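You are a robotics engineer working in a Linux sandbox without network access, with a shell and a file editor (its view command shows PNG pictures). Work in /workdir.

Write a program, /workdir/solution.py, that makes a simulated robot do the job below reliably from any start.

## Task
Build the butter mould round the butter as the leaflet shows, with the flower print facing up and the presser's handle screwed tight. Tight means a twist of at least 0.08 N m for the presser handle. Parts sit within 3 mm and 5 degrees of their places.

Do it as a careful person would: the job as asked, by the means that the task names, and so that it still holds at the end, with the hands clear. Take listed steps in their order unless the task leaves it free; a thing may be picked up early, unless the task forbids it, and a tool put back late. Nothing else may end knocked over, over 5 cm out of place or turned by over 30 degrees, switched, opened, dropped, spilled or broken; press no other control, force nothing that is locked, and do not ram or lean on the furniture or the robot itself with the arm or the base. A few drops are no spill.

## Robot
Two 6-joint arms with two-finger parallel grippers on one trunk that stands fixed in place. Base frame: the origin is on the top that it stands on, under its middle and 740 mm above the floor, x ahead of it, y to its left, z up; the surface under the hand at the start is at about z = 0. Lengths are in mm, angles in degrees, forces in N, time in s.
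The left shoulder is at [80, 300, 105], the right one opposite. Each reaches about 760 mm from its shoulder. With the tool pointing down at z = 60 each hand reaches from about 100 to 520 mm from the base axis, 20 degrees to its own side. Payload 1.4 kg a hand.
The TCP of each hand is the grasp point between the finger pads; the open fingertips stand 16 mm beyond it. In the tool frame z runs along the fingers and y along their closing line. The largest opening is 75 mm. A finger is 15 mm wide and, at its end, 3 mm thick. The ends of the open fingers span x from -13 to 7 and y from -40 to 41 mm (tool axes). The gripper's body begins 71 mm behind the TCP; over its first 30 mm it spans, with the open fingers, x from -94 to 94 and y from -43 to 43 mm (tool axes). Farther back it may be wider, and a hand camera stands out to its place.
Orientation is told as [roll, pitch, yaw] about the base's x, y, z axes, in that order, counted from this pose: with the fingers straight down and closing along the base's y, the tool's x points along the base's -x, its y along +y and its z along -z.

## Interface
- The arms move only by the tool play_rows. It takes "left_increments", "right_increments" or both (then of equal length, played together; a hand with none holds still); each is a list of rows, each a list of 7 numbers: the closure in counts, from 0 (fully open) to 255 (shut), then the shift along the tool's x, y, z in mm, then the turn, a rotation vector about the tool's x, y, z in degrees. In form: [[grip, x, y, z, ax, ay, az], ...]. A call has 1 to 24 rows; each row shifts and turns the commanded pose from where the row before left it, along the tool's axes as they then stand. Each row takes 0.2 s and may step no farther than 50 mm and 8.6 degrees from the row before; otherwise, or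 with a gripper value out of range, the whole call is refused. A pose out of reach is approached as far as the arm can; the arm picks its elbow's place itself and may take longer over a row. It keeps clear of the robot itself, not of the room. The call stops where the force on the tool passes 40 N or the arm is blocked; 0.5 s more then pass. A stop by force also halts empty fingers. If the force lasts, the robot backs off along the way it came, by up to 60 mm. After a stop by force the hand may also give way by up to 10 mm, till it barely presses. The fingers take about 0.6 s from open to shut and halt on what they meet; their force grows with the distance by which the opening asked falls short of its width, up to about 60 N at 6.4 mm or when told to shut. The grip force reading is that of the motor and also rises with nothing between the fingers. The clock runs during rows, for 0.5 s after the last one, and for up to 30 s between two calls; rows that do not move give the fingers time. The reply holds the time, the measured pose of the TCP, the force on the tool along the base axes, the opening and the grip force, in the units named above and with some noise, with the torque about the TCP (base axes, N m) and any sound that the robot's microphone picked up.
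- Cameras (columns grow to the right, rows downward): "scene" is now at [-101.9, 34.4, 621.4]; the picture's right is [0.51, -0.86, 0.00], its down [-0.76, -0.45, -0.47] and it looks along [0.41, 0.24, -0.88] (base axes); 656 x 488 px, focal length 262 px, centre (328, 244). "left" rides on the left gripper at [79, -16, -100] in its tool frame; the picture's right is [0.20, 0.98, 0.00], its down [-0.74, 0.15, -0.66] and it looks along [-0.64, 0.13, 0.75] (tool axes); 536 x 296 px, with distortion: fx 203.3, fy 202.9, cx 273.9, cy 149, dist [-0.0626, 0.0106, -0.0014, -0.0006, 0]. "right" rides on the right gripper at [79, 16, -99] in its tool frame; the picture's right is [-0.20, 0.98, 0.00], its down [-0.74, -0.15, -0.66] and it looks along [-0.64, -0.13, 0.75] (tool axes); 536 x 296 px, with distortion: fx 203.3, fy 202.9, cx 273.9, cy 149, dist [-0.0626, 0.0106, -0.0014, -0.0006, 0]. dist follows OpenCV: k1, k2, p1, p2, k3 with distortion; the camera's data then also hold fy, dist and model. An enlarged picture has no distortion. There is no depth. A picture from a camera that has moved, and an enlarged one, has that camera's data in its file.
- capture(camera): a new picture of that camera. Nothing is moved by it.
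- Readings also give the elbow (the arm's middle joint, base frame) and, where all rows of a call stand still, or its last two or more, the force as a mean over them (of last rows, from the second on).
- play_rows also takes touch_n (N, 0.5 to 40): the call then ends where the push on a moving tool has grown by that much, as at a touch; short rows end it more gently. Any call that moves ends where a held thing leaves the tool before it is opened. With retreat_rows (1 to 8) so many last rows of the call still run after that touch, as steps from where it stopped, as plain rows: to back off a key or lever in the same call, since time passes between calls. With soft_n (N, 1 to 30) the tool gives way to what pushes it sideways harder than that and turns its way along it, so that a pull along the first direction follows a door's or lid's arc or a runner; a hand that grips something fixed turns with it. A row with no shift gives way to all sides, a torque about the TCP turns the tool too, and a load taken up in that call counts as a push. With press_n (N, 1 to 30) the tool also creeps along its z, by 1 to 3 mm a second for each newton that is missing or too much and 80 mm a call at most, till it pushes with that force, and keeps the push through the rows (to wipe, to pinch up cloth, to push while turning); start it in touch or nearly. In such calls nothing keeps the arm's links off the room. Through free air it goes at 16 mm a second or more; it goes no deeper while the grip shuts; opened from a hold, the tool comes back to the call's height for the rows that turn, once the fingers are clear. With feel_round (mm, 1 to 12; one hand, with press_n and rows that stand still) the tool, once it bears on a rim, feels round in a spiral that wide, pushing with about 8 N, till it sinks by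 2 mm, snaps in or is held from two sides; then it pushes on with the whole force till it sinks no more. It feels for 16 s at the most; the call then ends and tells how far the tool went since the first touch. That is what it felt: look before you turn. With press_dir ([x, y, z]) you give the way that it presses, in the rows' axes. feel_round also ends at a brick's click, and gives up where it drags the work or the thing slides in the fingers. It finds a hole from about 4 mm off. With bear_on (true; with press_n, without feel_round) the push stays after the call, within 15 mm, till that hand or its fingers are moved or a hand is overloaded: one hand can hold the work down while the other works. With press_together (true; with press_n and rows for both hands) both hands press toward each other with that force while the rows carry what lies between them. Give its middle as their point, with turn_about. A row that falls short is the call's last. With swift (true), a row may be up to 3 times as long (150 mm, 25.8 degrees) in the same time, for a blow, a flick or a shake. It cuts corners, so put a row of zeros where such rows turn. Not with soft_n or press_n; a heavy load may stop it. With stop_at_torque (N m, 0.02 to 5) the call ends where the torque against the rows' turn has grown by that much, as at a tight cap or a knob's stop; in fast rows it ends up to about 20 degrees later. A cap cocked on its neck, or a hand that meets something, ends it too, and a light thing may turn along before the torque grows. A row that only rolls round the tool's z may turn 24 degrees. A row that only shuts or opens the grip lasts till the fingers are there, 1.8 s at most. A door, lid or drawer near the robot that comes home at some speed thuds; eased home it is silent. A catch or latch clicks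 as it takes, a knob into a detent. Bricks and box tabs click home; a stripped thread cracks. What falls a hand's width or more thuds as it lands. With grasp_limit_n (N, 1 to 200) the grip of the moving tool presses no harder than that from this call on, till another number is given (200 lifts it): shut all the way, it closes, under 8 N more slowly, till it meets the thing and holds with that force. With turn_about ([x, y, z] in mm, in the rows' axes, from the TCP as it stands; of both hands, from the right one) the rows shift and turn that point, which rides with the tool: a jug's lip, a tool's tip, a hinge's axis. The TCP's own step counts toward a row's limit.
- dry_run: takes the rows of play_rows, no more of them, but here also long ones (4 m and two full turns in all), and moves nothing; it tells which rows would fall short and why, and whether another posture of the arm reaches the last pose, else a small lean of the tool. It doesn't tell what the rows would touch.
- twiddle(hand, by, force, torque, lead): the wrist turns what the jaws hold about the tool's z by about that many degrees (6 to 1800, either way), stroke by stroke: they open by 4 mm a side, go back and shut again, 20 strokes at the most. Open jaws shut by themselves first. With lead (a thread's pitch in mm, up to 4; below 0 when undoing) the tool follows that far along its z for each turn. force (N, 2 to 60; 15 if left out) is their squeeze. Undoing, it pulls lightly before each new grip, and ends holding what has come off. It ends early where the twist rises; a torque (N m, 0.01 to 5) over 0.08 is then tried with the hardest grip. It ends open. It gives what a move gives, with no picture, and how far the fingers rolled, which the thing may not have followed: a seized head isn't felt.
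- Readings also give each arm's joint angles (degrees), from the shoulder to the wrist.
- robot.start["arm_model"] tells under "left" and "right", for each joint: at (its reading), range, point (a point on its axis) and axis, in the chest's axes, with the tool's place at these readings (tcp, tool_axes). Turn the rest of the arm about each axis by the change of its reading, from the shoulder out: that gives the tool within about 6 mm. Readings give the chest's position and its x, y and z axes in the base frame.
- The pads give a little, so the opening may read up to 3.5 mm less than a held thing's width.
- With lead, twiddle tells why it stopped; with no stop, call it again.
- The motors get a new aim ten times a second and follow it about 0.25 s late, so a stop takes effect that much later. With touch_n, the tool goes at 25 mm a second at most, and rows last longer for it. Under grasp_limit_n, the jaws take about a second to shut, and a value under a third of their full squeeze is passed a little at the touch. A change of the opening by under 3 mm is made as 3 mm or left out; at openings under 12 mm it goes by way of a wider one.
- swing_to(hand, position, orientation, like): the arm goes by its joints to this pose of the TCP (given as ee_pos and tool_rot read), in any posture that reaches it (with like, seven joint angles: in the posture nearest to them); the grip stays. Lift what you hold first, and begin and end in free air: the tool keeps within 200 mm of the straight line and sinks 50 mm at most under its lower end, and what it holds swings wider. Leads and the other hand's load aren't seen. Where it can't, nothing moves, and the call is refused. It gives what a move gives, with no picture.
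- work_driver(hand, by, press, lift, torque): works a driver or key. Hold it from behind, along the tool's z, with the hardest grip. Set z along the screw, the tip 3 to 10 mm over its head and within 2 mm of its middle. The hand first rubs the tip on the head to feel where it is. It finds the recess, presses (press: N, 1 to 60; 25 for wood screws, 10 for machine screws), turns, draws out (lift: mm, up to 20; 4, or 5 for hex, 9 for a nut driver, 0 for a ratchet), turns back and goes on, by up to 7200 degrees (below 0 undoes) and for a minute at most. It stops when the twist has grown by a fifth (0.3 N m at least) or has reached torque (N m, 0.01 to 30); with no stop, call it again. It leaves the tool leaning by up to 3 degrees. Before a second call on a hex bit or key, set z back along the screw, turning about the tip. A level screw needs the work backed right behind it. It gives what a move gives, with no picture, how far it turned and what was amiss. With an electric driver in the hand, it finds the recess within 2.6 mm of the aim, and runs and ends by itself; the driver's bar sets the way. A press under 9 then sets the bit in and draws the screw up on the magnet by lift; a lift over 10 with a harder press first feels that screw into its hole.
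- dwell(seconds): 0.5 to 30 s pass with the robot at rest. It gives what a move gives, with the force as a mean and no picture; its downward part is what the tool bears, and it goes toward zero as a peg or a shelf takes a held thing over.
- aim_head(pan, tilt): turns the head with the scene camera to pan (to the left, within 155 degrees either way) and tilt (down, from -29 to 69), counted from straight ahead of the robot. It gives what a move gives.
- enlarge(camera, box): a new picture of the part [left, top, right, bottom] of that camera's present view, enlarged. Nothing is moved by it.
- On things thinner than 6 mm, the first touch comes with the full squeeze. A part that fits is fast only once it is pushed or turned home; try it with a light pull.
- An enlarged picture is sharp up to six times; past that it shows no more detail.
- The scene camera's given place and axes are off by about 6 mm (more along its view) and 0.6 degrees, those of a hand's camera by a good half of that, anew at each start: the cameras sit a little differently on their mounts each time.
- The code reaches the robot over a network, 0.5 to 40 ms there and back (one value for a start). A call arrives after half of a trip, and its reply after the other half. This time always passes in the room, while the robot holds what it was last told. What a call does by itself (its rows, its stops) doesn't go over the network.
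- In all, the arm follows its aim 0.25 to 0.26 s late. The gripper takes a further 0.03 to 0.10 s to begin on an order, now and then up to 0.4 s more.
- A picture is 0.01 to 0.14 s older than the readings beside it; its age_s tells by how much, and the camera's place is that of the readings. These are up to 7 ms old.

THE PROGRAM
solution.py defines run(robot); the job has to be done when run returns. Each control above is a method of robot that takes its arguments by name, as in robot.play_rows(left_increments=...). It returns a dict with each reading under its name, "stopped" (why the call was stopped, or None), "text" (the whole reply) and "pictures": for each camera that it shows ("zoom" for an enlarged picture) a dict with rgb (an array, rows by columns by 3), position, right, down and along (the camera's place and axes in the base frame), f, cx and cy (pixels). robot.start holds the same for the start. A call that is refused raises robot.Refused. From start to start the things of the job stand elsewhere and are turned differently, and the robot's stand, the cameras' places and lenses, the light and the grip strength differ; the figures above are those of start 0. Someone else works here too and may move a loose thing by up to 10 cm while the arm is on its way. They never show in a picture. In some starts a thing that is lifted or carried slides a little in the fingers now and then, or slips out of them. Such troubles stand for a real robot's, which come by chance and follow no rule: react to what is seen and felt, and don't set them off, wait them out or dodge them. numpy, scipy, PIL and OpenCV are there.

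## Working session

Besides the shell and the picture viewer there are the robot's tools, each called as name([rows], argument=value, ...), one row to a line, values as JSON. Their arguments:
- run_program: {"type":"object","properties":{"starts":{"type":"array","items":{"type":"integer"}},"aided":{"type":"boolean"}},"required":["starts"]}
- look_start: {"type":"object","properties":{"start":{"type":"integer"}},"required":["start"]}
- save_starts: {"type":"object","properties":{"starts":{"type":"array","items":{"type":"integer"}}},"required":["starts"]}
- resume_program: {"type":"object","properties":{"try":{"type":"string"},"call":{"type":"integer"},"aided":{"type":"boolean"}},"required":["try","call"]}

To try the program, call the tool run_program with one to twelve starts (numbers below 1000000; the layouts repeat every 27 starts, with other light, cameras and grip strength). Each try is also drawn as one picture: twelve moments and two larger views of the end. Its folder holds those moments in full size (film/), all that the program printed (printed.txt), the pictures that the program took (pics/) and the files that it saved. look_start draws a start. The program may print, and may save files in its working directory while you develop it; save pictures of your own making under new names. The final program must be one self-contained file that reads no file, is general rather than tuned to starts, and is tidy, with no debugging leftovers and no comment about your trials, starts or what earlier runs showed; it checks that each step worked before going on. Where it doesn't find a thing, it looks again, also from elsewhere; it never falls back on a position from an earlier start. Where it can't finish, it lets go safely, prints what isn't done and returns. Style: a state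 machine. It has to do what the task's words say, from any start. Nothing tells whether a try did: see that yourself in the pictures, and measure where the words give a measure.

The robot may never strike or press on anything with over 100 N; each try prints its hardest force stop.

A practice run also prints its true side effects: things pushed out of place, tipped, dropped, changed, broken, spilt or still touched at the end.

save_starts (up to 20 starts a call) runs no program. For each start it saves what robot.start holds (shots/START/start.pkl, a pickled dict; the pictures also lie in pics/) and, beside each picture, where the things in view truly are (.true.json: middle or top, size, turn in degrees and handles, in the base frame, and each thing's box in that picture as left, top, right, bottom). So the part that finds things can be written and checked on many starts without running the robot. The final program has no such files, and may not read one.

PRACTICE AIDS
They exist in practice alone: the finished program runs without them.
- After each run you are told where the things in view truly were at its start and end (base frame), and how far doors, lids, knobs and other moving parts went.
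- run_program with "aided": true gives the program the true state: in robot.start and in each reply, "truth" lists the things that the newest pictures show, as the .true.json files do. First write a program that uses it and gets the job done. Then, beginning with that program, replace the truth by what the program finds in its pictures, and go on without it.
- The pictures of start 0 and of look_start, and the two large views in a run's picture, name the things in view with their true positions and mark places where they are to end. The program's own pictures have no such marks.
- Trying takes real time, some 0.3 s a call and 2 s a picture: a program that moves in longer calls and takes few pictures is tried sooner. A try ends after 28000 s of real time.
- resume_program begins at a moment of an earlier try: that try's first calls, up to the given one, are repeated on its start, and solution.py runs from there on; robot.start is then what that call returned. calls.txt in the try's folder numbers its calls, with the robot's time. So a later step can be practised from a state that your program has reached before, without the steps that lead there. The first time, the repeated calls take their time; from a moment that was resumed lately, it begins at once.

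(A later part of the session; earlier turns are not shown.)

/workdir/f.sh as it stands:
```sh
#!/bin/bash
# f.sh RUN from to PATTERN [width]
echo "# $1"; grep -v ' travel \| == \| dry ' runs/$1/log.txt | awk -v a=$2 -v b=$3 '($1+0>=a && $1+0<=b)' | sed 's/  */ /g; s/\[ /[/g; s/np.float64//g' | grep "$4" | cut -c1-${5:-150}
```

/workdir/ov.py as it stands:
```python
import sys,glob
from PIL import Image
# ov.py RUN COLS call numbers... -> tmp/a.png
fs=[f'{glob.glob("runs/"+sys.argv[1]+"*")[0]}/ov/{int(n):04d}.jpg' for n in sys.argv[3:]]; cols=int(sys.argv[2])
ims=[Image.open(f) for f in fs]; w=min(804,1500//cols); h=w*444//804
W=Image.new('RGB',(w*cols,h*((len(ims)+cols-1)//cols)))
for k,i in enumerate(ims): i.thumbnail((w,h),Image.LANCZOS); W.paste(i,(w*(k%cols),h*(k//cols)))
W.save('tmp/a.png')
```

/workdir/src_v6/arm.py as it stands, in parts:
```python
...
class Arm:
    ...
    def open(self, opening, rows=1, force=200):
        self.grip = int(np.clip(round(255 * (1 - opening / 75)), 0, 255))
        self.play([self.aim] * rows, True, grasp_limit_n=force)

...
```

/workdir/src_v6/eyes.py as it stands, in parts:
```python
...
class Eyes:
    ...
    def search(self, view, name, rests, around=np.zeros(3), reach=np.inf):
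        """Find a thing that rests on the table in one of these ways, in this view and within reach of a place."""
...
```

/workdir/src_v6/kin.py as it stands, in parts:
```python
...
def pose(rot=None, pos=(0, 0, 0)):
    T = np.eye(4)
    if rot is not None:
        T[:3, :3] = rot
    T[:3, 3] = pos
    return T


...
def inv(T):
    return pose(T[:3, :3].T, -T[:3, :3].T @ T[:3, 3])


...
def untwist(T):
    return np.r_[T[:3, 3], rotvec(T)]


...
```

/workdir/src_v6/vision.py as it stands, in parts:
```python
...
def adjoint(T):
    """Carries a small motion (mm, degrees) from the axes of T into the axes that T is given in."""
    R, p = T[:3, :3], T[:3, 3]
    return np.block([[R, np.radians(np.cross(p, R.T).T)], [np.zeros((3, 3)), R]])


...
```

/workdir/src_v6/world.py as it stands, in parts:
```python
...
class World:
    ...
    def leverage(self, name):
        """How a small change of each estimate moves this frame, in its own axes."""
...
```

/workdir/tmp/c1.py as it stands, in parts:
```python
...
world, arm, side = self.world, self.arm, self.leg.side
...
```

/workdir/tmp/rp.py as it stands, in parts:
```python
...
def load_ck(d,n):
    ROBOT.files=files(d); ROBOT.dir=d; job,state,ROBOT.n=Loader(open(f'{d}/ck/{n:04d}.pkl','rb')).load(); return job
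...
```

View /workdir/tmp/a.png

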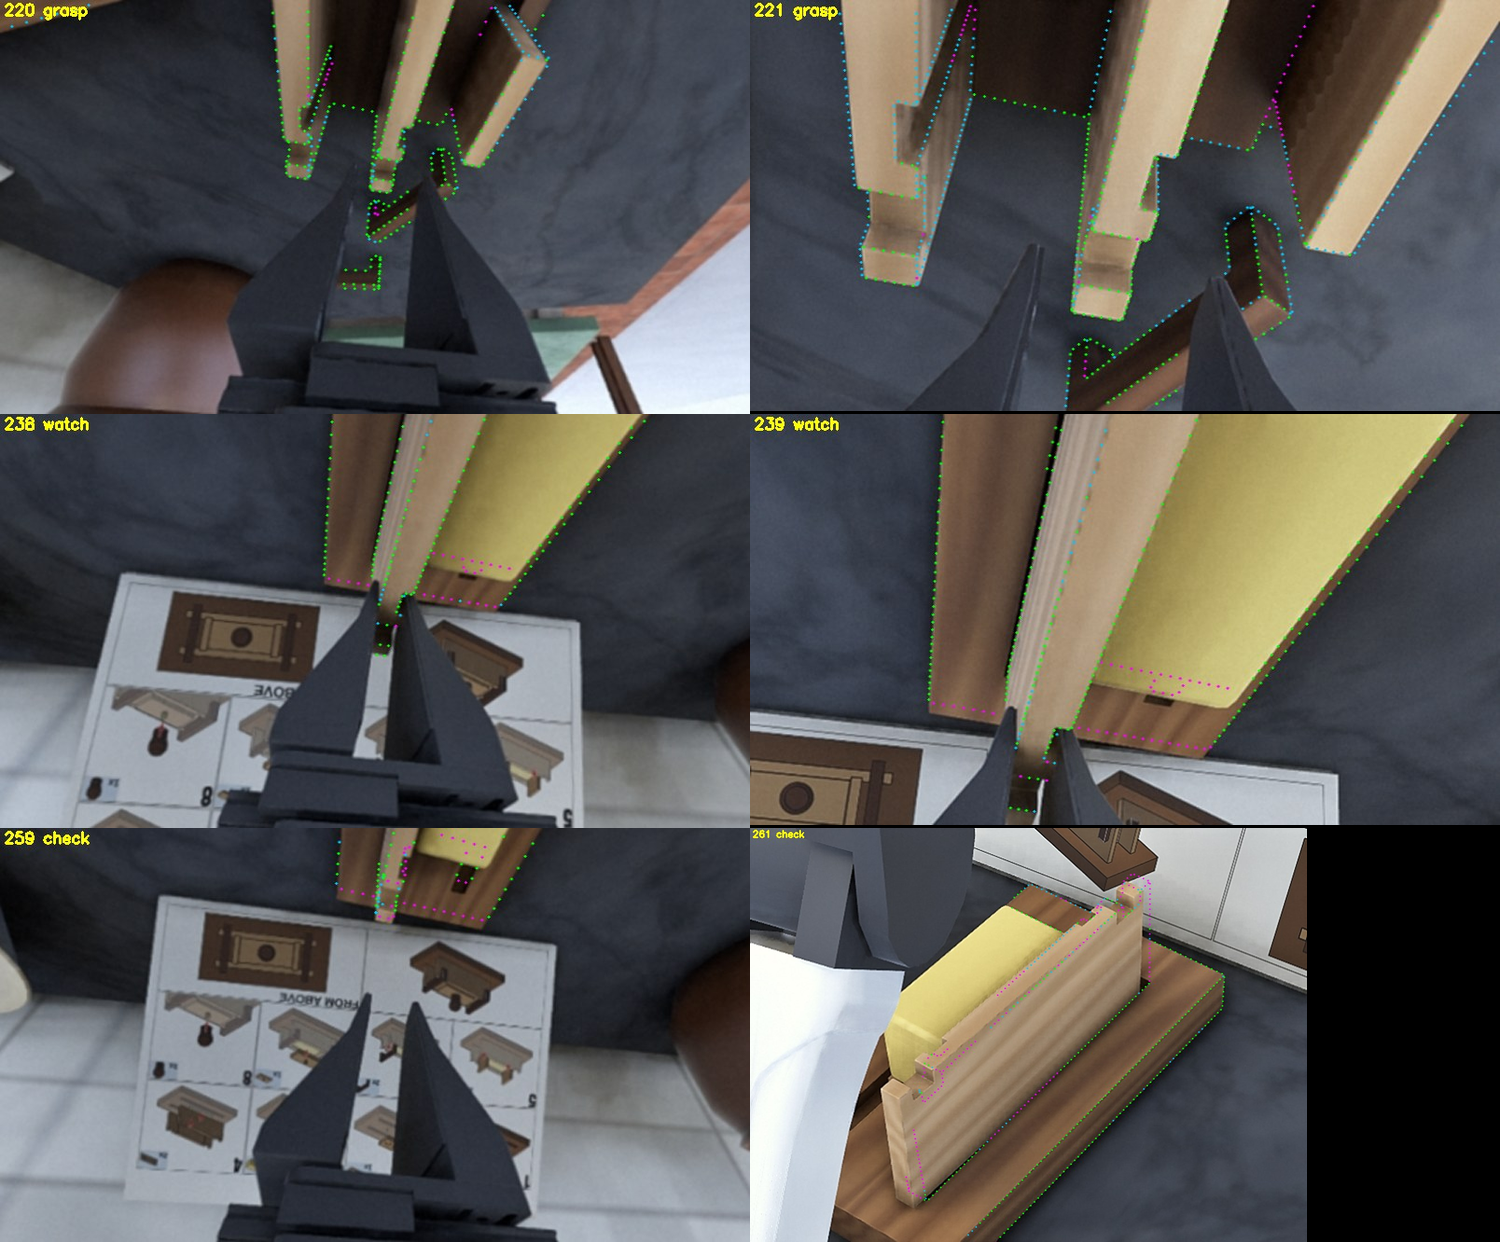

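```bash
cd /workdir; cat src/vision.py
```

```text
# ---------------------------------------------------------------- fitting shapes to pictures

class View:
    """An undistorted picture and the pose of its camera."""

    def __init__(self, picture, T=None):
        rgb = np.ascontiguousarray(picture["rgb"])
        self.f, self.centre = picture["f"], np.array([picture["cx"], picture["cy"]]) - 0.5
        self.size = np.array(rgb.shape[1::-1])
        if picture.get("dist") is not None:
            lens = np.array([[self.f, 0, self.centre[0]], [0, picture["fy"], self.centre[1]], [0, 0, 1]])
            ideal = lens.copy()
            ideal[1, 1] = self.f
            rgb = cv2.undistort(rgb, lens, np.array(picture["dist"], float), None, ideal)
        self.rgb = rgb
        self.T = camera_pose(picture) if T is None else T
        self.colour = tint_of(rgb)
        self.slopes = {}

    def project(self, points):
        p = apply(inv(self.T), points)
        return self.centre + self.f * p[..., :2] / np.maximum(p[..., 2:], 1.0)

    def rays(self, pixels):
        return np.c_[(pixels - self.centre) / self.f, np.ones(len(pixels))] @ self.T[:3, :3].T

    def covers(self, pixels, border=3):
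        return ((pixels > border) & (pixels < self.size - 1 - border)).all(-1)

    def gradient(self, blur, pixels, normals):
        """The change of colour across the picture along the normals, scaled to a step's height."""
        if blur not in self.slopes:
            soft = cv2.GaussianBlur(self.colour, (0, 0), blur) * np.float32(2.5 * np.hypot(blur, 1.0) / 8)
            self.slopes[blur] = cv2.Sobel(soft, -1, 1, 0), cv2.Sobel(soft, -1, 0, 1)
        gx, gy = (lookup(g, pixels) for g in self.slopes[blur])
        return gx * normals[:, None, :1].astype(np.float32) + gy * normals[:, None, 1:].astype(np.float32)


def camera_pose(picture):
    axes = np.c_[picture["right"], picture["down"], picture["along"]]
    return pose(Rotation.from_matrix(axes).as_matrix(), picture["position"])


def lookup(image, pixels):
    pixels = pixels.astype(np.float32)
    return cv2.remap(image, pixels[..., 0], pixels[..., 1], cv2.INTER_LINEAR, borderMode=cv2.BORDER_CONSTANT)


def adjoint(T):
    """Carries a small motion (mm, degrees) from the axes of T into the axes that T is given in."""
    R, p = T[:3, :3], T[:3, 3]
    return np.block([[R, np.radians(np.cross(p, R.T).T)], [np.zeros((3, 3)), R]])


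def spread(sigmas, T=np.eye(4)):
    """The covariance of independent errors that act along and about the axes of T."""
    A = adjoint(T) * np.asarray(sigmas, float)
    return A @ A.T


class Samples:
    """Points on the edges of a shape that a view shows, with the step in colour to expect across each."""

    def __init__(self, shape, T, view, others, spacing):
        self.view = view
        placed = shape.moved(T)
        eye = view.T[:3, 3]
        a, b, n1, n2 = placed.edges.transpose(1, 0, 2)
        front1, front2 = ((eye - a) * n1).sum(1) > 0, ((eye - a) * n2).sum(1) > 0
        shown = (front1 != front2) | (placed.creased & front1)
        length = np.linalg.norm(b - a, axis=1)
        depth = np.maximum(np.linalg.norm((a + b) / 2 - eye, axis=1), 40.0)
        count = np.where(shown, np.ceil(length * view.f / depth / spacing), 0).astype(int)
        edge = np.repeat(np.arange(len(a)), count)
        along = (np.arange(len(edge)) - np.repeat(np.cumsum(count) - count, count) + 0.5) / count[edge]
        way = (b - a)[edge] / length[edge, None]
        points = a[edge] + way * (along * length[edge])[:, None]
        pixels = view.project(points)
        tangent = (view.project(points + 0.1 * way) - pixels) * 10
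        stretch = np.linalg.norm(tangent, axis=1) + 1e-9
        normals = np.c_[tangent[:, 1], -tangent[:, 0]] / stretch[:, None]
        weight = np.minimum(stretch * length[edge] / count[edge] / spacing, 1.5)
        keep = view.covers(pixels) & ((points - eye) @ view.T[:3, 2] > 20)
        edge, points, pixels, normals, weight = (v[keep] for v in (edge, points, pixels, normals, weight))
        keep = np.zeros(len(edge), bool)
        step = np.zeros((len(edge), 3))
        if len(edge):
            scene = Shape.joined([placed, others])
            distance = (points - eye) @ view.T[:3, 2]
            clear = (n1 + n2)[edge] * 0.35
            keep = scene.cast(eye, points + clear - eye)[0] > 0.995
            (reach1, tint1), (reach2, tint2) = (scene.cast(eye, view.rays(pixels + s * normals)) for s in (2.0, -2.0))
            for s in (3.5, -3.5):
                keep &= others.cast(eye, view.rays(pixels + s * normals))[0] > distance - 3
            step = np.where(placed.contrast[edge].any(1)[:, None], placed.contrast[edge], tint1 - tint2)
            weight = weight * np.where(np.linalg.norm(step, axis=1) > 15, 1.0, 0.5)
        self.edge, self.pixels, self.normals, self.weight = (v[keep] for v in (edge, pixels, normals, weight))
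        self.points = apply(inv(T), points[keep])
        height = np.linalg.norm(step[keep], axis=1)
        self.unsigned = np.interp(height, [15, 30, 60], [1, 0.7, 0]).astype(np.float32)
        self.scale = view.f / np.linalg.norm(points[keep] - eye, axis=1)
        self.step = (step[keep] / np.maximum(height, 1)[:, None]).astype(np.float32)

    def response(self, pixels, blur):
        """How much each place looks like the sample's edge, in steps of colour."""
        g = self.view.gradient(blur, pixels, self.normals)
        size = np.sqrt((g * g).sum(2))
        agree = (g * self.step[:, None]).sum(2)
        return np.clip(1.5 * agree, self.unsigned[:, None] * size, size)

    def motion(self, T):
        """Pixels per mm and per degree that the samples move with the shape."""
        here = self.view.project(apply(T, self.points))
        return np.stack([(self.view.project(apply(T @ twist(d), self.points)) - here) * 100 for d in np.eye(6) / 100], -1)

    def offsets(self, T, reach):
        """The distance along each normal to the edge in the picture, and how far to trust it."""
        way = np.arange(-reach - 1, reach + 1.01, 0.5)
        here = self.view.project(apply(T, self.points))
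        line = here[:, None] + self.normals[:, None] * way[None, :, None]
        side = (self.normals[:, ::-1] * [1.3, -1.3])[:, None]
        profile = sum(self.response(line + k * side, 0.8) for k in (-1, 0, 1)) / 3
        mid, before, after = profile[:, 1:-1], profile[:, :-2], profile[:, 2:]
        merit = (mid >= before) * (mid > after) * mid / (mid + 25) * np.exp(-0.5 * (way[1:-1] / (0.7 * reach)) ** 2)
        rows, best = np.arange(len(here)), merit.argmax(1)
        m, b, a = mid[rows, best], before[rows, best], after[rows, best]
        offset = way[best + 1] + 0.25 * (a - b) / np.maximum(2 * m - a - b, 1e-6)
        trust = np.where(merit[rows, best] > 0, m * m / (m * m + 15.0 ** 2), 0)
        return np.where(trust > 0, offset, 0), trust


Fit = namedtuple("Fit", "T cov support amount weakest")


def refine(shape, T, prior, cov, view, others, reaches):
    """Draw the shape's edges onto those in the picture, held by what was known before; a whole edge may be a little off."""
    known = np.linalg.inv(cov + 1e-8 * np.eye(6))
    for reach in reaches:
        s = Samples(shape, T, view, others, 7.0)
        if not len(s.edge):
            return Fit(T, cov, 0.0, 0.0, 0.0)
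        J = (s.motion(T) * s.normals[:, :, None]).sum(1)
        noise = (0.7 + 0.2 * reach) ** 2 + np.bincount(s.edge, s.weight)[s.edge] * (0.15 * s.scale) ** 2
        reach = np.hypot(reach, 0.6 * s.scale.mean())
        for _ in range(2):
            offset, trust = s.offsets(T, reach)
            away, move = untwist(inv(prior) @ T), np.zeros(6)
            for scale in np.array([0.6, 0.4, 0.3, 0.25]) * reach:
                w = s.weight * trust / (1 + ((offset - J @ move) / scale) ** 2) ** 2 / noise
                info = known + J.T @ (w[:, None] * J)
                move = np.linalg.solve(info, J.T @ (w * offset) - known @ away)
            T = T @ twist(move)
    met = s.weight * trust * np.exp(-0.5 * ((offset - J @ move) / np.hypot(1.2, 0.3 * s.scale)) ** 2)
    borne, due = (J[:, :3].T @ (w[:, None] * J[:, :3]) + 3 * np.mean(J[:, :3] ** 2) * np.eye(3) for w in (met, s.weight))
    weakest = np.linalg.eigvals(np.linalg.solve(due, borne)).real.min()
    return Fit(T, np.linalg.inv(info), met.sum() / s.weight.sum(), s.weight.sum(), weakest)


def guesses(shape, T, cov, view, others, most):
    """The likeliest poses on a grid along the three ways in which the picture is least sure."""
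    s = Samples(shape, T, view, others, 7.0)
    if len(s.edge) > 160:
        s = Samples(shape, T, view, others, 7.0 * len(s.edge) / 160)
    if len(s.edge) < 8:
        return [T]
    root = np.linalg.cholesky(cov + 1e-8 * np.eye(6))
    motion = s.motion(T) @ root
    _, size, ways = np.linalg.svd(motion.reshape(-1, 6) / np.sqrt(len(s.edge)), full_matrices=False)
    blur = float(np.clip(np.round((125 * size[:3].prod() / 6000) ** (1 / 3) / 1.5), 1.5, 6))
    axes = [np.linspace(-2.8, 2.8, 2 * min(int(2.8 * v / (1.5 * blur)) + 1, 20) + 1) for v in size[:3]]
    grid = np.stack(np.meshgrid(*axes, indexing="ij"), -1).reshape(-1, 3)
    grid = grid[np.linalg.norm(grid, axis=1) < 3.2]
    moves = grid @ ways[:3]
    r = s.response(s.pixels[:, None] + (motion @ moves.T).transpose(0, 2, 1), blur)
    score = s.weight @ (r / (r + 30)) / s.weight.sum() - 0.004 * (grid ** 2).sum(1)
    found, top = [], score.max()
    while len(found) < most and score.max() > 0.8 * top - 0.01:
        best = score.argmax()
        found.append(T @ twist(root @ moves[best]))
        score[np.linalg.norm((grid - grid[best]) * size[:3], axis=1) < 4 * blur] = -1
    return found


def fit(shape, T, cov, view, others, tries):
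    """The pose of a shape that is near T, with covariance cov in its own axes."""
    doubt = np.sqrt(np.trace(cov[:3, :3]) + np.trace(cov[3:, 3:]) / 3) * view.f / max(np.linalg.norm((T - view.T)[:3, 3]), 80)
    if tries and doubt > 3:
        rough = [refine(shape, start, T, cov, view, others, (9, 5, 3)) for start in guesses(shape, T, cov, view, others, tries)]
        start = max(rough, key=lambda f: f.support * np.sqrt(f.amount)).T
    else:
        start = refine(shape, T, T, cov, view, others, (np.clip(2.5 * doubt, 4, 10),)).T
    return refine(shape, start, T, cov, view, others, (4, 2.5))
```

```bash
cd /workdir; cat > tmp/c3.py <<'E'
import sys,re,glob,numpy as np,collections
np.set_printoptions(precision=2,suppress=True,linewidth=200)
W=collections.defaultdict(list); bad=[]
for d in sorted(sum((glob.glob(f'/workdir/runs/{r}*') for r in sys.argv[1:]),[])):
    notes=[];n0=None
    for l in open(d+'/log.txt'):
        w=l.split()
        if not w or not w[0].isdigit(): continue
        if w[0]!=n0: notes=[];n0=w[0]
        m=re.search(r"note (\w) (\w+)( \d)? ([\d.]+) ([\d.-]+) (\d+) ",l)
        if m: notes.append((m[1],m[2]+(m[3] or ''),float(m[4]),float(m[5]),int(m[6])))
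        m=re.search(r"ERR (\w+) (\w+) \[([^\]]*)\]",l)
        if m:
            e=np.array(m[3].split(),float); b=[n for n in notes if n[1]=='base'][:3]
            if np.linalg.norm(e)>3: bad.append((d[-7:],n0,m[1],m[2],e,[x[3] for x in b]))
            else:
                for k,x in enumerate(b):
                    if x[4]>15: W['base',k].append(x[3])
for k in W: print(k,len(W[k]),np.percentile(W[k],[0.5,1,2,5,10,25,50]))
last=None
for b in bad:
    if (b[0],b[2],b[3])!=last: print(*b)
    last=(b[0],b[2],b[3])
E
python3 tmp/c3.py 040
```

```text
('base', 0) 758 [0.05 0.06 0.07 0.1  0.23 0.53 0.87]
('base', 1) 694 [0.15 0.2  0.23 0.31 0.42 0.7  0.91]
('base', 2) 978 [0.22 0.23 0.34 0.44 0.59 0.73 0.81]
start50 74 grasp butter [-3.    0.54  0.07] []
start50 183 grasp side [2.09 3.31 0.03] []
start50 337 grasp end [-3.65 -2.25  0.04] []
start50 392 grasp yoke [ 3.46 -2.14  0.6 ] []
start50 543 grasp presser [-5.19  2.36 -0.53] []
start54 72 grasp plate [8.04 2.05 1.7 ] []
start54 121 grasp butter [-9.47 -4.63 -0.6 ] []
start54 231 watch side [-8.41  0.04  0.37] [0.13, 0.1, 0.82]
start54 257 check side [-8.83 -0.23 -3.95] [0.11, 0.07, 0.58]
start54 299 grasp side [-4.95  0.82  0.48] []
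start54 391 watch end [ -0.93 -22.42  -2.62] [0.39, 0.11, 0.75]
start54 399 check end [ -6.68 -11.14 -10.01] [0.28, 0.11, 0.26]
start54 716 watch end [-5.53 -0.75 -0.51] [0.05, 0.03, 0.57]
start54 980 grasp presser [14.04  4.37 -0.89] []
start54 991 watch presser [8.49 0.36 0.31] [0.11, 0.4, 0.22]
start54 1016 check presser [ 9.38  0.72 -1.22] [0.93, 0.18, 0.19]
start57 537 grasp presser [  4.74 -81.41  -0.32] []
start58 107 watch butter [ 2.45 -0.33 -2.23] [0.91, 0.93, 0.85]
start62 167 watch side [ 2.52 -1.01  1.91] [0.83, 0.87, 0.89]
start62 521 grasp yoke [2.4  2.71 0.79] []
start62 532 watch yoke [ 3.16 -0.28 -0.6 ] [0.0, 0.0, 0.86]
start69 101 watch butter [-0.19  0.11 -3.44] [0.92, 0.94, 0.93]
start74 75 grasp butter [-2.58 -1.08  1.4 ] []
start74 292 grasp end [-2.03  2.59  0.7 ] []
start74 439 grasp yoke [1.24 3.17 0.5 ] []
start74 514 grasp presser [-4.14 -2.36 -0.33] []
start74 587 grasp handle [-2.7  -3.72 -0.45] []
start77 202 grasp side [1.58 3.79 0.13] []
start77 350 watch end [-2.07 -3.16 -2.41] [0.88, 0.94, 0.81]
start77 427 grasp yoke [1.84 0.69 2.72] []
start77 526 grasp presser [-4.76  2.08  0.12] []
start80 360 grasp yoke [ 2.61 -0.43  1.52] []
start80 512 grasp handle [ 1.41 -3.03 -0.09] []
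```

```bash
cd /workdir; ./f.sh 040_start54 0 160 "lens\|true_up\|note l base\|note l rack" 130 | head -24; cat > tmp/c4.py <<'E'
exec(open('/workdir/tmp/rp.py').read().split("if __name__")[0])
d='runs/'+sys.argv[1]
for n in map(int,sys.argv[2:]):
    n=min((int(f[:4]) for f in os.listdir(d+'/ck')),key=lambda m:abs(m-n))
    job=load_ck(d,n); w=job.world; s=job.leg.side
    H=w.leverage('base')-adjoint(inv(w.pose('base'))@w.pose(s+' camera'))@w.leverage(s+' camera')
    print(n,'q',job.arm.q.round(),'off',w.value[s+' joints'].round(1),'stand',untwist(w.value[s+' stand']).round(1),'slack',untwist(w.value[s]).round(1),'sd',np.sqrt(np.diag(H@w.cov@H.T))[:3].round(1))
E
python3 tmp/c4.py 040_start54 80 110 135 160 200 218 225 228 320 355 410 545 590 705 716 980 991
```

```text
# 040_start54
 5 5 lens left [-1.44 -0.26 5.32 0.03 -0.14 -0.13]
 12 19 lens right [0.13 -1.52 -5.19 0.07 0.01 0.05]
 27 40 true_up ['base', 'rack', 'butter', 'yoke 1', 'yoke 2'] 0.73 414 7.60 [-22.77 -3.42 33.65 -4.21 7.21 -2.42]
 27 40 note l base 0.76 0.66 83 2.02 [-1.74 -2. 2.25 -0.33 0.51 -0.09] True
 27 40 note l rack 0.75 0.67 232 3.22 [-0.37 -0.03 1.19 -0.37 -0.16 0.11] True
 32 59 true_up ['plate', 'presser', 'handle'] 0.85 90 0.76 [-13.19 0.14 -7.55 -0.54 1.15 1.83]
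 79 124 note l base 0.91 0.60 81 1.95 [-0.3 0.84 -1.46 0.22 0.07 0.14] True
 83 125 note l base 0.86 0.86 92 15.67 [0.12 2.13 -1.06 0.12 0.06 0.08] True
 83 125 note l base 0.79 0.78 108 3.68 [-0.42 0.35 -0.47 0.01 -0.19 -0.17] True
 87 128 note l base 0.91 0.90 93 0.81 [0.05 0.46 0.03 0.02 -0.01 -0.03] True
 87 128 note l base 0.88 0.85 112 0.15 [-0.08 0.06 -0.01 -0.01 0. -0.05] True
 93 131 note l base 0.89 0.87 112 12.54 [0.01 -1.47 1.12 -0.12 -0.04 -0.05] True
 93 131 note l base 0.85 0.77 119 1.38 [0.04 -0.17 0.2 -0.06 0.02 0.08] True
 99 135 note l base 0.90 0.89 102 1.39 [0.03 -0.46 -0.38 -0. 0.01 0.04] True
 99 135 note l base 0.88 0.85 120 0.35 [0.03 -0.09 -0.05 -0.01 -0.01 0.06] True
 103 138 note l base 0.90 0.89 112 5.32 [0.06 -0.22 -1.05 0.02 0. 0.07] True
 103 138 note l base 0.87 0.86 109 0.41 [-0.04 -0.04 -0.14 -0. -0.04 0.02] True
 111 144 note l base 0.91 0.89 112 4.45 [-0.2 0.52 1.09 0.01 0.05 -0.02] True
 111 144 note l base 0.91 0.89 140 0.40 [0.07 0.04 0.17 -0.01 0.01 -0. ] True
 115 146 note l base 0.89 0.72 100 0.25 [-0.1 -0.35 0.1 -0.01 0.03 0.04] True
 115 146 note l base 0.89 0.55 184 0.30 [-0.23 -0.06 0.02 0.02 0.05 0.02] True
 128 164 note l base 0.77 0.28 89 2.05 [-1.17 -1.62 0.38 -0.14 0.05 0.13] True
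 132 166 note l base 0.93 0.93 75 0.12 [-0.03 -0.04 0.1 -0.01 0.07 0.08] True
79 q [11. 15. 92. 55. -2. 22.] off [ 0.1  0.6  0.3  7.8 -1.2 -2.1] stand [33.2 11.6 -6.4  0.3 -0.1  0. ] slack [ 0.4  0.7 -0.6 -0.1  0.2  0.2] sd [0.9 0.2 0.4]
108 q [11. 16. 96. 49. -2. 21.] off [ 0.2  0.6  0.3  7.8 -1.4 -1.9] stand [33.  11.8 -6.8  0.4 -0.1  0. ] slack [-0.   0.4 -1.1 -0.   0.   0.1] sd [0.6 0.6 0.6]
128 q [10. 22. 82. 64. -1. 21.] off [ 0.2  0.6 -0.3  8.4 -1.2 -1.9] stand [32.7 11.2 -8.8  0.3 -0.1  0. ] slack [ 0.8 -0.8  0.1  0.1  0.   0.1] sd [0.4 0.2 0.5]
162 q [10. 22. 64. 80. -1. 21.] off [ 0.3  0.6 -0.9  9.  -1.3 -1.8] stand [ 32.   10.5 -11.9   0.3  -0.1   0. ] slack [ 3.5 -0.9 -1.6  0.2  0.4  0.2] sd [0.4 0.1 0.3]
208 q [12.  7. 96. 49. -6. 22.] off [ 0.4  0.7 -1.   8.9 -1.3 -1.8] stand [ 31.6  10.8 -11.5   0.3  -0.1   0. ] slack [ 0.2  1.1 -0.7 -0.2  0.  -0. ] sd [0.9 0.8 0.7]
218 q [62.  3. 89. 70.  0.  6.] off [ 0.5  0.7 -0.8  8.9 -1.2 -1.6] stand [ 32.5   9.5 -11.3   0.3  -0.2   0. ] slack [ 2.1  0.6 -0.  -0.   0.3  0.1] sd [0.6 0.9 1.2]
225 q [ 62.   3. 104.  54.   1.   5.] off [ 0.5  0.7 -0.7  8.8 -1.2 -1.6] stand [ 32.5   9.3 -10.9   0.2  -0.2   0. ] slack [ 2.   0.5  0.4 -0.   0.1  0.1] sd [1.1 1.4 1.6]
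227 q [ 0. 33. 57. 72. -1. 11.] off [ 0.5  0.7 -0.8  8.8 -1.2 -1.6] stand [ 32.1   9.1 -10.8   0.2  -0.2   0. ] slack [ 0.7 -2.2  0.1  0.3  0.1  0.1] sd [1.4 0.5 0.6]
326 q [20.  8. 98. 61. -2. 31.] off [ 0.6  0.8 -1.2  9.3 -1.1 -1.5] stand [ 30.6   8.4 -12.3   0.2  -0.2   0. ] slack [-0.8  0.9  0.5 -0.1 -0.  -0.2] sd [0.2 0.2 0.3]
354 q [ 16.   6.  75.  82.  15. -63.] off [ 0.6  0.8 -0.9  8.9 -0.9 -1.6] stand [ 31.1   8.  -11.    0.2  -0.3   0. ] slack [-3.  -1.2 -0.1  0.6  0.  -0.3] sd [0.3 0.4 0.5]
416 q [135.  55.  35.  28.   0.  -0.] off [ 0.6  0.8 -0.7  8.8 -1.  -1.6] stand [ 31.    8.1 -10.6   0.2  -0.3   0. ] slack [-0.2 -0.1 -0.1  0.   0.  -0. ] sd [2.4 5.1 5.3]
541 q [  6.  -4. 103.  63.  -2.  17.] off [ 0.8  0.7 -0.4  8.5 -1.  -1.2] stand [ 32.    7.2 -10.4   0.3  -0.3   0. ] slack [-1.   1.8  0.7 -0.1 -0.1 -0.1] sd [0.3 0.5 0.5]
596 q [  1.  -1.  94.  76.  11. 103.] off [ 0.9  0.6 -0.3  8.5 -1.1 -1.2] stand [ 32.2   7.1 -10.1   0.3  -0.3   0. ] slack [-0.2  0.3  0.7 -0.1 -0.  -0.2] sd [0.2 0.2 0.3]
708 q [ 56.  43.  58.  70. -24. -92.] off [ 0.9  0.6 -0.3  8.5 -1.1 -1.2] stand [ 32.1   6.9 -10.2   0.3  -0.3   0. ] slack [-0.8  0.2 -0.  -0.1  0.1  0. ] sd [1.4 0.9 1.4]
712 q [-8. 25. 61. 80. 25. 94.] off [ 0.9  0.7 -0.3  8.6 -1.1 -1.2] stand [ 32.    6.9 -10.3   0.3  -0.3   0. ] slack [-4.  -0.1 -2.  -0.  -0.4  0.2] sd [0.6 0.3 0.7]
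977 q [-81.  18.  85.  67.  -9.  76.] off [ 0.9  0.6 -0.2  8.5 -1.1 -1.1] stand [ 32.3   7.1 -10.2   0.4  -0.4   0. ] slack [ 2.3 -1.1  0.7  0.2  0.1 -0.1] sd [2.  1.1 2.6]
987 q [11. 22. 70. 71. -3. 21.] off [ 0.9  0.6 -0.1  8.5 -1.1 -1.1] stand [ 32.4   7.2 -10.1   0.4  -0.3   0. ] slack [ 0.4  2.8  0.3 -0.2  0.  -0. ] sd [0.9 0.3 0.6]
```

```bash
cd /workdir; sed -n 40,80p tmp/rp.py; ./f.sh 040_start54 985 1040 "note . base\|note . presser\|TRUTH\|gone\|adopt\|RUMM\|MISHAP" 130 | awk 'NR<12 || NR>36' | head -60; python3 ov.py 040_start54 3 989 990 991 1018 1019 1020
```

```text
    E=[]
    for d in [d for g in sys.argv[2:] for d in sorted(glob.glob(f'runs/{g}*'))]:
        log=open(d+'/log.txt').read().splitlines(); job=None
        for l in log:
            w=l.split()
            if w[2:4]==['==','line_up'] and w[4]==kind and job is None: job=load_ck(d,int(w[0])); OUT.clear()
            elif job and w[2]=='watch': ROBOT.n=int(w[0])-3; known(log,int(w[0])); job.gripping=lambda:True; tryw(job)
            elif job and w[2]=='==':
                if OUT and w[3]!='recover': E.append(OUT[-1]); VERB and print(d,w[0],OUT[-1])
                job=None
    E=np.array(E); print(kind,len(E),'mean',E.mean(0),'rms',np.sqrt((E**2).mean(0)),'worst x',np.sort(np.abs(E[:,0]))[-4:],'y',np.sort(np.abs(E[:,1]))[-3:])
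# 040_start54
 985 1181 TRUTH presser(445,240,144 y135 t2)
 986 1183 TRUTH presser(445,374,140 y170 t1)
 987 1183 note l base 0.67 0.17 86 9.65 [0.42 4.42 0.42 0.17 0.05 0.02] True
 988 1185 TRUTH presser(441,373,126 y171 t1)
 991 1185 note l base 0.07 0.11 20 0.00 [0. 0.01 0.01 0. -0. 0. ] False
 991 1185 note l base 0.36 0.40 27 8.13 [0.12 1.79 0.24 0.16 0.02 -0.37] False
 991 1185 note s base 0.27 0.22 97 0.35 [0.1 0.31 -0.02 0. 0. 0.04] False
 991 1185 note l base 0.43 0.09 99 12.65 [0.12 2.35 0.12 0.05 0.03 0.08] True
 991 1185 note l base 0.45 0.14 85 3.12 [-0.06 0.39 0.02 -0.09 0.03 -0.32] True
 991 1185 note s base 0.19 0.16 346 0.67 [0.15 -0.05 -0.01 0.01 0.01 0.15] False
 996 1201 TRUTH presser(440,370,114 y171 t1)
 999 1201 note l base 0.85 0.88 20 0.78 [0.01 0.47 0.11 0.05 -0. -0.03] True
 999 1201 note l base 0.86 0.74 27 0.77 [-0.02 0.21 -0. 0. 0.02 -0.12] True
 999 1201 note s base 0.27 0.23 99 0.05 [0.05 0.09 -0.01 0. 0. 0.05] False
 999 1201 note l presser 0.77 0.75 58 0.07 [-0.03 -0.02 -0.06 0.02 -0.04 0. ] True
 999 1201 note l presser 0.79 0.66 84 0.08 [-0. 0.04 0.02 0.02 0.02 -0. ] True
 999 1201 note s presser 0.30 0.16 100 0.12 [-0.2 0.04 -0.03 0. 0.04 0.01] False
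 999 1201 note l presser 0.77 0.75 58 0.06 [-0.09 -0.06 -0.17 0.03 -0.04 0.02] True
 999 1201 note l presser 0.79 0.67 84 0.16 [0.02 0.09 0.07 0.02 0.06 -0.03] True
 999 1201 note s presser 0.30 0.16 100 0.16 [-0.26 0.05 -0.06 0.01 0.05 0.01] False
 999 1201 note s presser 0.66 0.59 85 4.20 [-4.15 0.3 -4.5 0.08 0.41 -0.15] True
 999 1201 note l presser 0.46 0.25 81 3.51 [-0.3 0.3 0.92 0.1 0.59 -0.07] True
 999 1201 note l presser 0.40 0.22 56 0.13 [0.2 0. 0.09 0.02 0.04 0.02] True
1000 1209 TRUTH presser(441,370,110 y171 t0)
1003 1209 note l base 0.87 0.88 21 1.06 [-0.04 -0.53 -0.14 -0.05 0.01 -0.02] True
1003 1209 note l base 0.87 0.89 27 0.48 [0.01 -0.19 -0.04 -0.01 -0.01 0.04] True
1003 1209 note s base 0.25 0.21 106 0.08 [-0.01 0.12 -0. 0. 0. -0. ] False
1003 1209 note l presser 0.77 0.72 59 0.03 [-0.02 -0.02 -0.03 0.02 0.03 -0. ] True
1003 1209 note l presser 0.78 0.66 84 0.14 [-0.02 0.03 0.06 0.02 0.05 0.01] True
1003 1209 note s presser 0.30 0.19 76 0.15 [-0.25 0.03 0.03 -0. -0.01 0. ] False
1003 1209 note l presser 0.77 0.72 59 0.05 [-0.11 -0.06 -0.14 0.02 0.12 -0.01] True
1003 1209 note l presser 0.79 0.68 83 0.14 [0.02 0.07 0.08 0.02 0.06 -0.01] True
1003 1209 note s presser 0.27 0.18 68 0.32 [-0.35 0.03 0.07 0.01 -0. 0.01] False
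1003 1209 note s presser 0.68 0.62 67 2.84 [-3.28 0.27 -3.73 0.12 -0. -0.08] True
1003 1209 note l presser 0.48 0.25 81 3.51 [-0.19 0.23 1.03 0.14 0.83 -0.06] True
1003 1209 note l presser 0.42 0.21 56 0.01 [0.03 -0.02 0.03 -0.01 0. 0.01] True
1004 1221 TRUTH presser(440,370,110 y171 t0)
1005 1222 TRUTH presser(440,370,109 y171 t1)
1008 1222 note l base 0.88 0.91 20 0.11 [-0.01 -0.19 -0.05 -0.02 0.01 -0.02] True
1008 1222 note l base 0.89 0.92 27 0.20 [0.02 -0.11 -0.02 -0. -0.01 0.04] True
1008 1222 note s base 0.28 0.24 115 0.25 [0.05 0.22 -0.01 0. -0. 0.01] False
1008 1222 note l presser 0.79 0.79 44 0.52 [0.01 -0.01 -0.01 0.01 0.25 -0. ] True
1008 1222 note l presser 0.77 0.62 83 0.85 [-0.14 0.04 0.08 0.01 0.21 0.02] True
1008 1222 note s presser 0.21 0.14 67 1.03 [-0.11 -0.17 0.47 0.02 -0.09 0.02] False
1008 1222 note l presser 0.81 0.81 44 0.08 [-0.25 -0.05 -0.14 0.02 0.74 0. ] True
1008 1222 note l presser 0.79 0.67 83 0.13 [0.07 0.08 0.07 -0.01 -0.01 0.01] True
1008 1222 note s presser 0.22 0.16 67 1.45 [-0.06 -0.23 0.61 0.06 -0.1 0.07] False
1008 1222 note s presser 0.69 0.64 56 4.48 [-5.06 0.37 -3.87 0.1 1.29 -0.21] True
1008 1222 note l presser 0.47 0.26 80 0.69 [0.24 0.21 0.49 0.05 -0.01 0.14] True
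1008 1222 note l presser 0.36 0.11 55 0.01 [0.01 0. -0. 0.01 -0. 0.02] True
1011 1232 TRUTH presser(440,370,107 y171 t5)
1016 1234 note l base 0.92 0.93 17 0.19 [-0.01 -0.32 -0.06 -0.04 0. -0. ] True
1016 1234 note l base 0.51 0.18 69 0.41 [0.02 -0.1 -0.27 0. -0.03 0.03] True
1016 1234 note s base 0.23 0.19 118 0.12 [-0.03 0.15 -0. 0. -0. -0.03] False
1016 1234 note l presser 0.65 0.59 40 0.45 [0.44 -0.35 0.06 0.07 0.01 0.09] True
1016 1234 note l presser 0.47 0.23 75 0.16 [0.1 0.08 0.14 0.01 -0. 0.03] True
1016 1234 note s presser 0.29 0.24 55 0.13 [0.13 0.09 -0.03 -0.01 0.02 -0.01] False
1016 1234 note l presser 0.66 0.60 40 0.27 [0.3 0.25 0.05 -0.03 0.01 0.17] True
1016 1234 note l presser 0.45 0.23 75 0.21 [0.07 0.11 0.16 -0.01 0. -0.03] True
```

View /workdir/tmp/a.png

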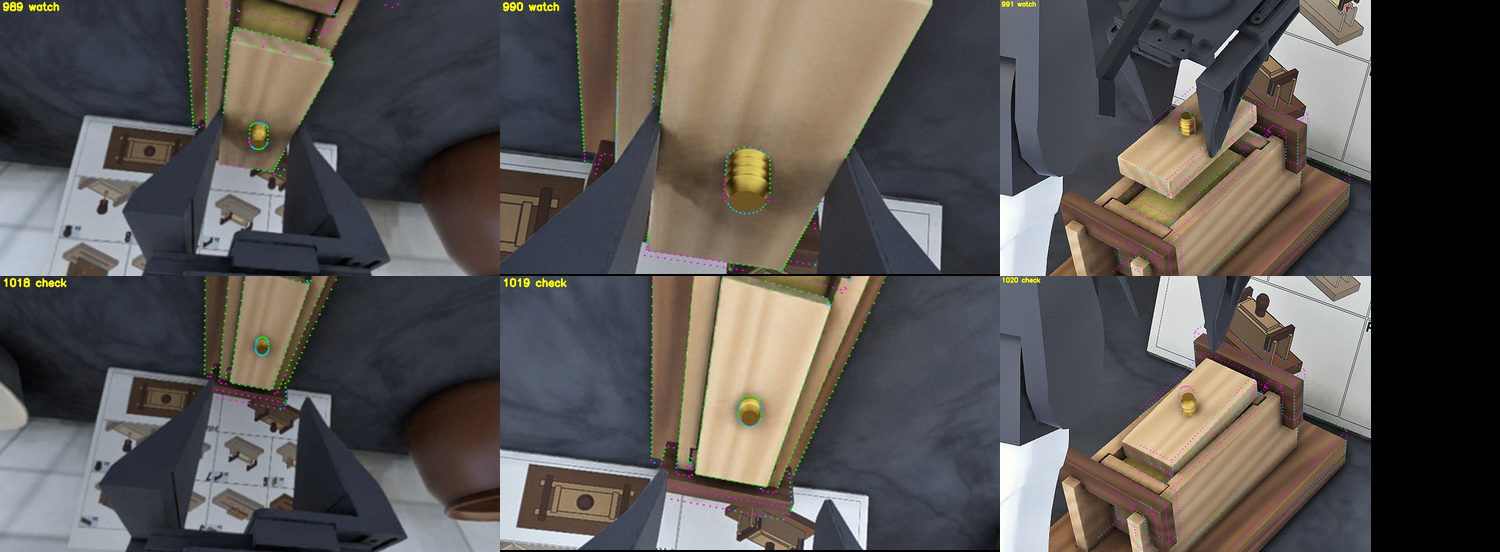

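```bash
cd /workdir; grep -o "^ *[0-9]* .*base([^)]*)" runs/040_start54/log.txt | sed 's/TRUTH.*base(/base(/' | head; cat > tmp/c5.py <<'E'
import sys,re,glob,numpy as np,collections
for d in sorted(glob.glob('/workdir/runs/040*')):
    out=[];st='';last=None
    for l in open(d+'/log.txt'):
        w=l.split()
        if len(w)>3 and w[2]=='==': st=w[3][:4]+(':'+w[4][:2] if len(w)>4 else '')
        m=re.search(r"note ([lr]) base ([\d.]+) ([\d.-]+) (\d+) ",l)
        if m and float(m[3])<0.2 and int(m[4])>30 and st!=last: out.append(f"{w[0]}{st}({m[2]},{m[3]},{m[4]})"); last=st
    print(d[-2:],*out[:7])
E
python3 tmp/c5.py
```

```text
   1     3  base(431,371,18 y-9 t0)
50 491line:yo(0.30,0.04,33) 524push:yo(0.29,0.13,45)
52 368push:en(0.25,0.06,36)
54 162chec:bu(0.76,0.13,150) 227carr:si(0.51,0.06,89) 231line:si(0.57,0.13,55) 244push:si(0.49,0.12,36) 257chec:si(0.59,0.11,51) 399chec:en(0.64,0.11,35) 601push:en(0.30,0.19,74)
57
58 197line:si(0.34,0.04,33) 296push:en(0.27,0.04,32)
62 353chec:en(0.58,0.08,43)
69 234line:en(0.49,0.10,32) 248push:en(0.31,0.04,56) 256chec:en(0.44,0.10,48)
74
77 473line:yo(0.31,0.06,36) 507push:yo(0.33,0.11,47)
79 237push:si(0.75,0.18,34) 445line:yo(0.46,0.18,42) 458push:yo(0.40,0.16,51)
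80 289push:en(0.34,0.06,54) 297chec:en(0.40,0.06,42) 342push:yo(0.62,0.18,34) 371line:yo(0.42,0.11,35) 403push:yo(0.40,0.17,51) 411chec:yo(0.43,0.13,35)
85 174line:si(0.34,0.04,33) 280push:en(0.26,0.09,44)
```

```bash
cd /workdir; ./f.sh 040_start54 970 988 "note . base\|note . presser\|TRUTH\|gone\|note . handle\|note . rack\|ident\|MISHAP" 150; tail -c 900 runs/040_start54/printed.txt; ls runs/040_start54/pics | tail -3
```

```text
# 040_start54
 970 1155 note l base 0.90 0.90 39 1.03 [-0.79 -0.16 0.09 -0.02 0.08 -0. ] True
 970 1155 note l base 0.90 0.36 32 0.01 [0.03 0.01 -0. 0.01 -0. 0.02] True
 970 1155 note s base 0.25 0.19 74 0.15 [-0.01 0.18 -0. 0.01 0. -0.01] False
 974 1161 note l base 0.89 0.88 64 2.33 [-0.16 -1.26 0.22 -0.16 0. 0.1 ] True
 974 1161 note l base 0.93 0.92 88 0.83 [0.2 -0.1 0.05 -0.02 -0.04 0.13] True
 974 1161 note s base 0.24 0.17 67 0.02 [0.04 0.06 -0. 0. -0. -0.01] False
 977 1169 note l presser 0.92 0.82 71 6.00 [-2.55 -1.5 1.53 -0.18 0.19 -0.07] True
 980 1171 note l presser 0.86 0.82 79 0.94 [-0.33 -0.56 -0.42 0.05 -0.06 0.11] True
 980 1171 note l presser 0.84 0.55 116 0.91 [-0.02 -0.19 -0.26 -0. -0.04 0.1 ] True
 984 1176 TRUTH presser(164,-43,30 y24 t2)
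 985 1181 TRUTH presser(445,240,144 y135 t2)
 986 1183 TRUTH presser(445,374,140 y170 t1)
 987 1183 note l base 0.67 0.17 86 9.65 [0.42 4.42 0.42 0.17 0.05 0.02] True
 988 1185 TRUTH presser(441,373,126 y171 t1)
Not done: end B, presser, handle (the end 1 is not to be found).
996_zoom.png
997_zoom.json
997_zoom.png
```

```bash
cd /workdir; grep "note s base" runs/040_start54/log.txt | awk '{printf "%s:%s ", $1, $6}' | fold -w 200; echo; for r in runs/040*; do echo -n "${r: -2}: "; grep "note s base" $r/log.txt | awk '{n++; if($6<0.45)b++} END{print n, b+0}'; done | tr '\n' ';'
```

```text
83:0.88 87:0.87 93:0.80 99:0.83 103:0.80 111:0.85 115:0.84 132:0.80 136:0.80 142:0.79 148:0.81 152:0.81 158:0.80 162:0.77 167:0.87 195:0.80 199:0.81 205:0.80 211:0.80 215:0.79 231:0.83 235:0.83 240:0.
84 244:0.67 249:0.79 257:0.70 261:0.69 310:0.70 314:0.72 320:0.72 326:0.77 330:0.70 338:0.68 342:0.65 358:0.61 363:0.62 369:0.62 375:0.63 380:0.64 386:0.67 391:0.78 399:0.42 403:0.38 408:0.53 453:0.70
 457:0.67 545:0.70 549:0.77 555:0.72 559:0.53 567:0.50 571:0.57 588:0.47 592:0.47 596:0.45 601:0.49 609:0.46 613:0.44 621:0.75 716:0.65 722:0.75 726:0.72 731:0.81 739:0.82 743:0.83 748:0.85 775:0.78 7
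79:0.78 796:0.76 800:0.75 817:0.68 821:0.73 837:0.66 841:0.66 847:0.68 853:0.69 858:0.70 862:0.71 867:0.71 873:0.71 877:0.72 885:0.71 889:0.71 907:0.37 913:0.30 919:0.28 923:0.27 927:0.30 933:0.30 938
:0.27 942:0.28 948:0.29 954:0.29 958:0.30 962:0.26 970:0.25 974:0.24 991:0.27 991:0.19 995:0.30 995:0.18 999:0.27 1003:0.25 1008:0.28 1016:0.23 1020:0.27 1025:0.18 1042:0.85 1061:0.87 1079:0.87 1111:0
.87 
50: 83 0;52: 97 0;54: 111 27;57: 91 0;58: 84 0;62: 94 0;69: 79 0;74: 85 0;77: 77 0;79: 77 0;80: 79 0;85: 80 0;
```

```bash
cd /workdir; ./f.sh 040_start54 889 907 "note . base\|note . yoke 1\|gone\|note . handle\|note . rack\|ident\|MISHAP" 150 | tail -22;  python3 tmp/c4.py 040_start54 889 892 900 903 950
```

```text
 889 1058 note l base 0.86 0.71 20 0.16 [0.33 0.07 -0.22 0.02 -0.06 0.01] True
 889 1058 note l base 0.87 0.36 34 0.14 [-0.09 0.17 -0.07 0.02 0.01 0.01] True
 889 1058 note s base 0.71 0.64 182 0.04 [0.02 -0.03 0.01 0. 0. -0.02] True
 892 1066 note l yoke 1 0.77 0.76 33 1.49 [-0.55 -1.63 0.3 -0.1 0.05 -0.03] True
 895 1067 note l yoke 1 0.68 0.15 68 0.59 [-0.02 0.31 -0.18 -0.03 0. -0.21] True
 895 1067 note l yoke 1 0.80 0.80 125 3.76 [-1.32 0.17 -1.1 0.11 -0.01 0.06] True
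 903 1086 note l base 0.18 0.07 346 2.61 [0.91 -2.25 0.12 -0.12 -0.12 -0.04] False
 903 1086 note l base 0.00 0.04 26 0.00 [-0. 0. -0. 0. 0. 0.] False
 903 1086 note l base 0.82 0.74 294 1.04 [-10.51 -6.86 -0.13 -0.17 0.04 0.72] True
 907 1088 note l base 0.74 0.47 44 0.14 [-0.13 0.12 0.02 0.02 0.03 0.05] True
 907 1088 note l base 0.83 0.78 58 5.97 [-1.24 -0.27 -0.1 -0.05 0.16 -0. ] True
 907 1088 note s base 0.37 0.28 40 0.30 [0.06 0.68 -0.02 0.01 -0.01 -0.03] False
 907 1088 note l yoke 1 0.39 0.20 38 0.37 [0.08 0.08 0.37 -0.03 0.08 -0.27] True
 907 1088 note l yoke 1 0.53 0.49 53 0.33 [-0.09 0.07 0.16 -0.07 0.09 -0.08] True
 907 1088 note s yoke 1 0.13 0.16 31 0.04 [-0.15 -0.04 0.08 -0.01 0. -0.02] False
 907 1088 note l yoke 1 0.56 0.58 40 2.28 [-2.76 0.07 3.83 -0.07 1.02 -0.18] True
 907 1088 note l yoke 1 0.81 0.82 54 0.13 [-0.21 -0.12 0.34 -0.09 0.42 0.06] True
 907 1088 note s yoke 1 0.28 0.17 27 0.07 [0.26 0.05 -0.05 0. -0.37 -0.02] False
 907 1088 note s yoke 1 0.49 0.46 33 2.24 [-2.29 -0.34 -3.86 -0.02 0.96 -0.16] True
 907 1088 note l yoke 1 0.38 0.34 51 1.46 [-0.17 0.46 0.41 0.17 0.46 -0.31] True
 907 1088 note l yoke 1 0.30 0.19 37 0.02 [-0.01 -0.02 0.06 -0.05 0.02 -0. ] False
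 907 1088 MISHAP yoke 1 [0.35 0.44 0.25] [-2.96 -0.06 4.13 -0.14 1.43 -0.1 ]
889 q [ 20.   3.  84.  81.  10. -59.] off [ 0.9  0.6 -0.2  8.4 -1.1 -1.2] stand [32.1  7.1 -9.8  0.3 -0.4  0. ] slack [-1.5 -0.4 -1.   0.4  0.1 -0.1] sd [0.2 0.3 0.3]
892 q [ 70.  54.  30.  69. -22. -89.] off [ 0.9  0.6 -0.2  8.5 -1.1 -1.2] stand [32.1  7.  -9.9  0.3 -0.4  0. ] slack [-0.8  1.  -0.5  0.  -0.  -0.1] sd [2.  0.8 2.3]
899 q [ 69.  61.  31.  71. -18. -89.] off [ 0.9  0.6 -0.2  8.5 -1.1 -1.1] stand [ 32.    7.  -10.    0.3  -0.3   0. ] slack [-1.1  0.2 -1.2  0.1 -0.  -0.1] sd [1.9 1.1 2.2]
903 q [-6. 32. 56. 80. 20. 96.] off [ 0.9  0.6 -0.2  8.5 -1.1 -1.1] stand [ 32.    7.  -10.    0.3  -0.3   0. ] slack [-0.1 -0.1 -0.2  0.  -0.1 -0. ] sd [0.3 0.3 0.3]
958 q [-5. 32. 68. 69. 19. 96.] off [ 1.   0.6 -0.2  8.5 -1.1 -1.1] stand [32.1  7.  -9.8  0.3 -0.3  0. ] slack [ 2.1  0.4  0.1  0.3 -0.1  0. ] sd [0.1 0.2 0.2]
```

```bash
cd /workdir; cat > tmp/c6.py <<'E'
import sys,re,glob,numpy as np,collections
for d in sorted(sum((glob.glob(f'/workdir/runs/{r}*') for r in sys.argv[1:]),[])):
    out=[];st=''
    for l in open(d+'/log.txt'):
        w=l.split()
        if len(w)>3 and w[2]=='==': st=w[3]
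        m=re.search(r"note ([lr]) base ([\d.]+) ([\d.-]+) (\d+) ([\d.]+) \[([^\]]*)\] True",l)
        if m and st=='carry': out.append("%.0f/%.0f"%(np.linalg.norm(np.array(m[6].split(),float)[:3]),float(m[5]))); st=''
    print(d[-2:],*out[:14])
E
python3 tmp/c6.py 040 033
```

```text
50 2/2 2/2 1/0
51 0/0 1/1 1/1 1/1 2/2 3/3 0/0 1/0 0/0 1/1
52 3/3
81
82 2/2 1/1 1/1 2/2 0/0 1/1 0/0 0/0 1/1 0/0
83 5/13 2/4 2/5 1/1 1/1 2/2 2/3 1/1 2/3 2/1 1/0
84
85 2/3 1/1 1/1 2/2 1/1 0/0 2/3 1/1 1/2 1/1
86 1/0 1/1 2/1 1/4 1/2 2/1 1/3 1/1 3/3 1/2 1/1
88 1/1 0/0 0/0 1/1 2/1 1/1 1/1 1/1 0/0 1/1
89 8/10 3/6 2/6 1/1 0/0 1/2 3/5
90 0/0 1/1 1/1 1/1 2/3 2/4 2/3 2/4 2/1 2/2
50 2/1 2/2 0/0 1/1 2/6 2/3 3/3 2/2 1/1 0/0
52 2/2 1/1 2/2 2/5 2/3 4/6 1/2 1/2 2/3 1/1 1/1
54 2/2 2/2 1/1 4/7 2/2 3/12 2/3 1/1 6/18 1/2 13/1 4/10
57 5/6 1/1 1/2 1/1 2/1 3/3 1/2 3/3 6/13 1/1 1/1
58 2/3 0/0 3/5 1/1 2/1 1/1 1/1 1/1 1/2 0/1
62 4/4 2/3 2/3 1/2 1/1 3/5 3/6 2/2 2/2 1/1
69 1/1 1/1 1/1 1/1 3/2 1/1 1/2 1/1 1/1 0/0
74 5/5 2/2 2/1 6/7 1/2 2/1 1/1 1/1 2/2 2/2
77 1/0 1/1 1/1 1/0 1/3 7/6 1/1 2/2 1/1 1/1
79 2/2 1/1 1/2 3/6 3/2 2/11 3/6 2/6 1/2 1/1
80 1/2 1/2 1/0 2/4 1/1 1/1 1/0 1/1 3/4 1/1
85 2/2 1/0 3/3 2/2 3/5 3/2 1/1 2/3 1/1 1/0
```

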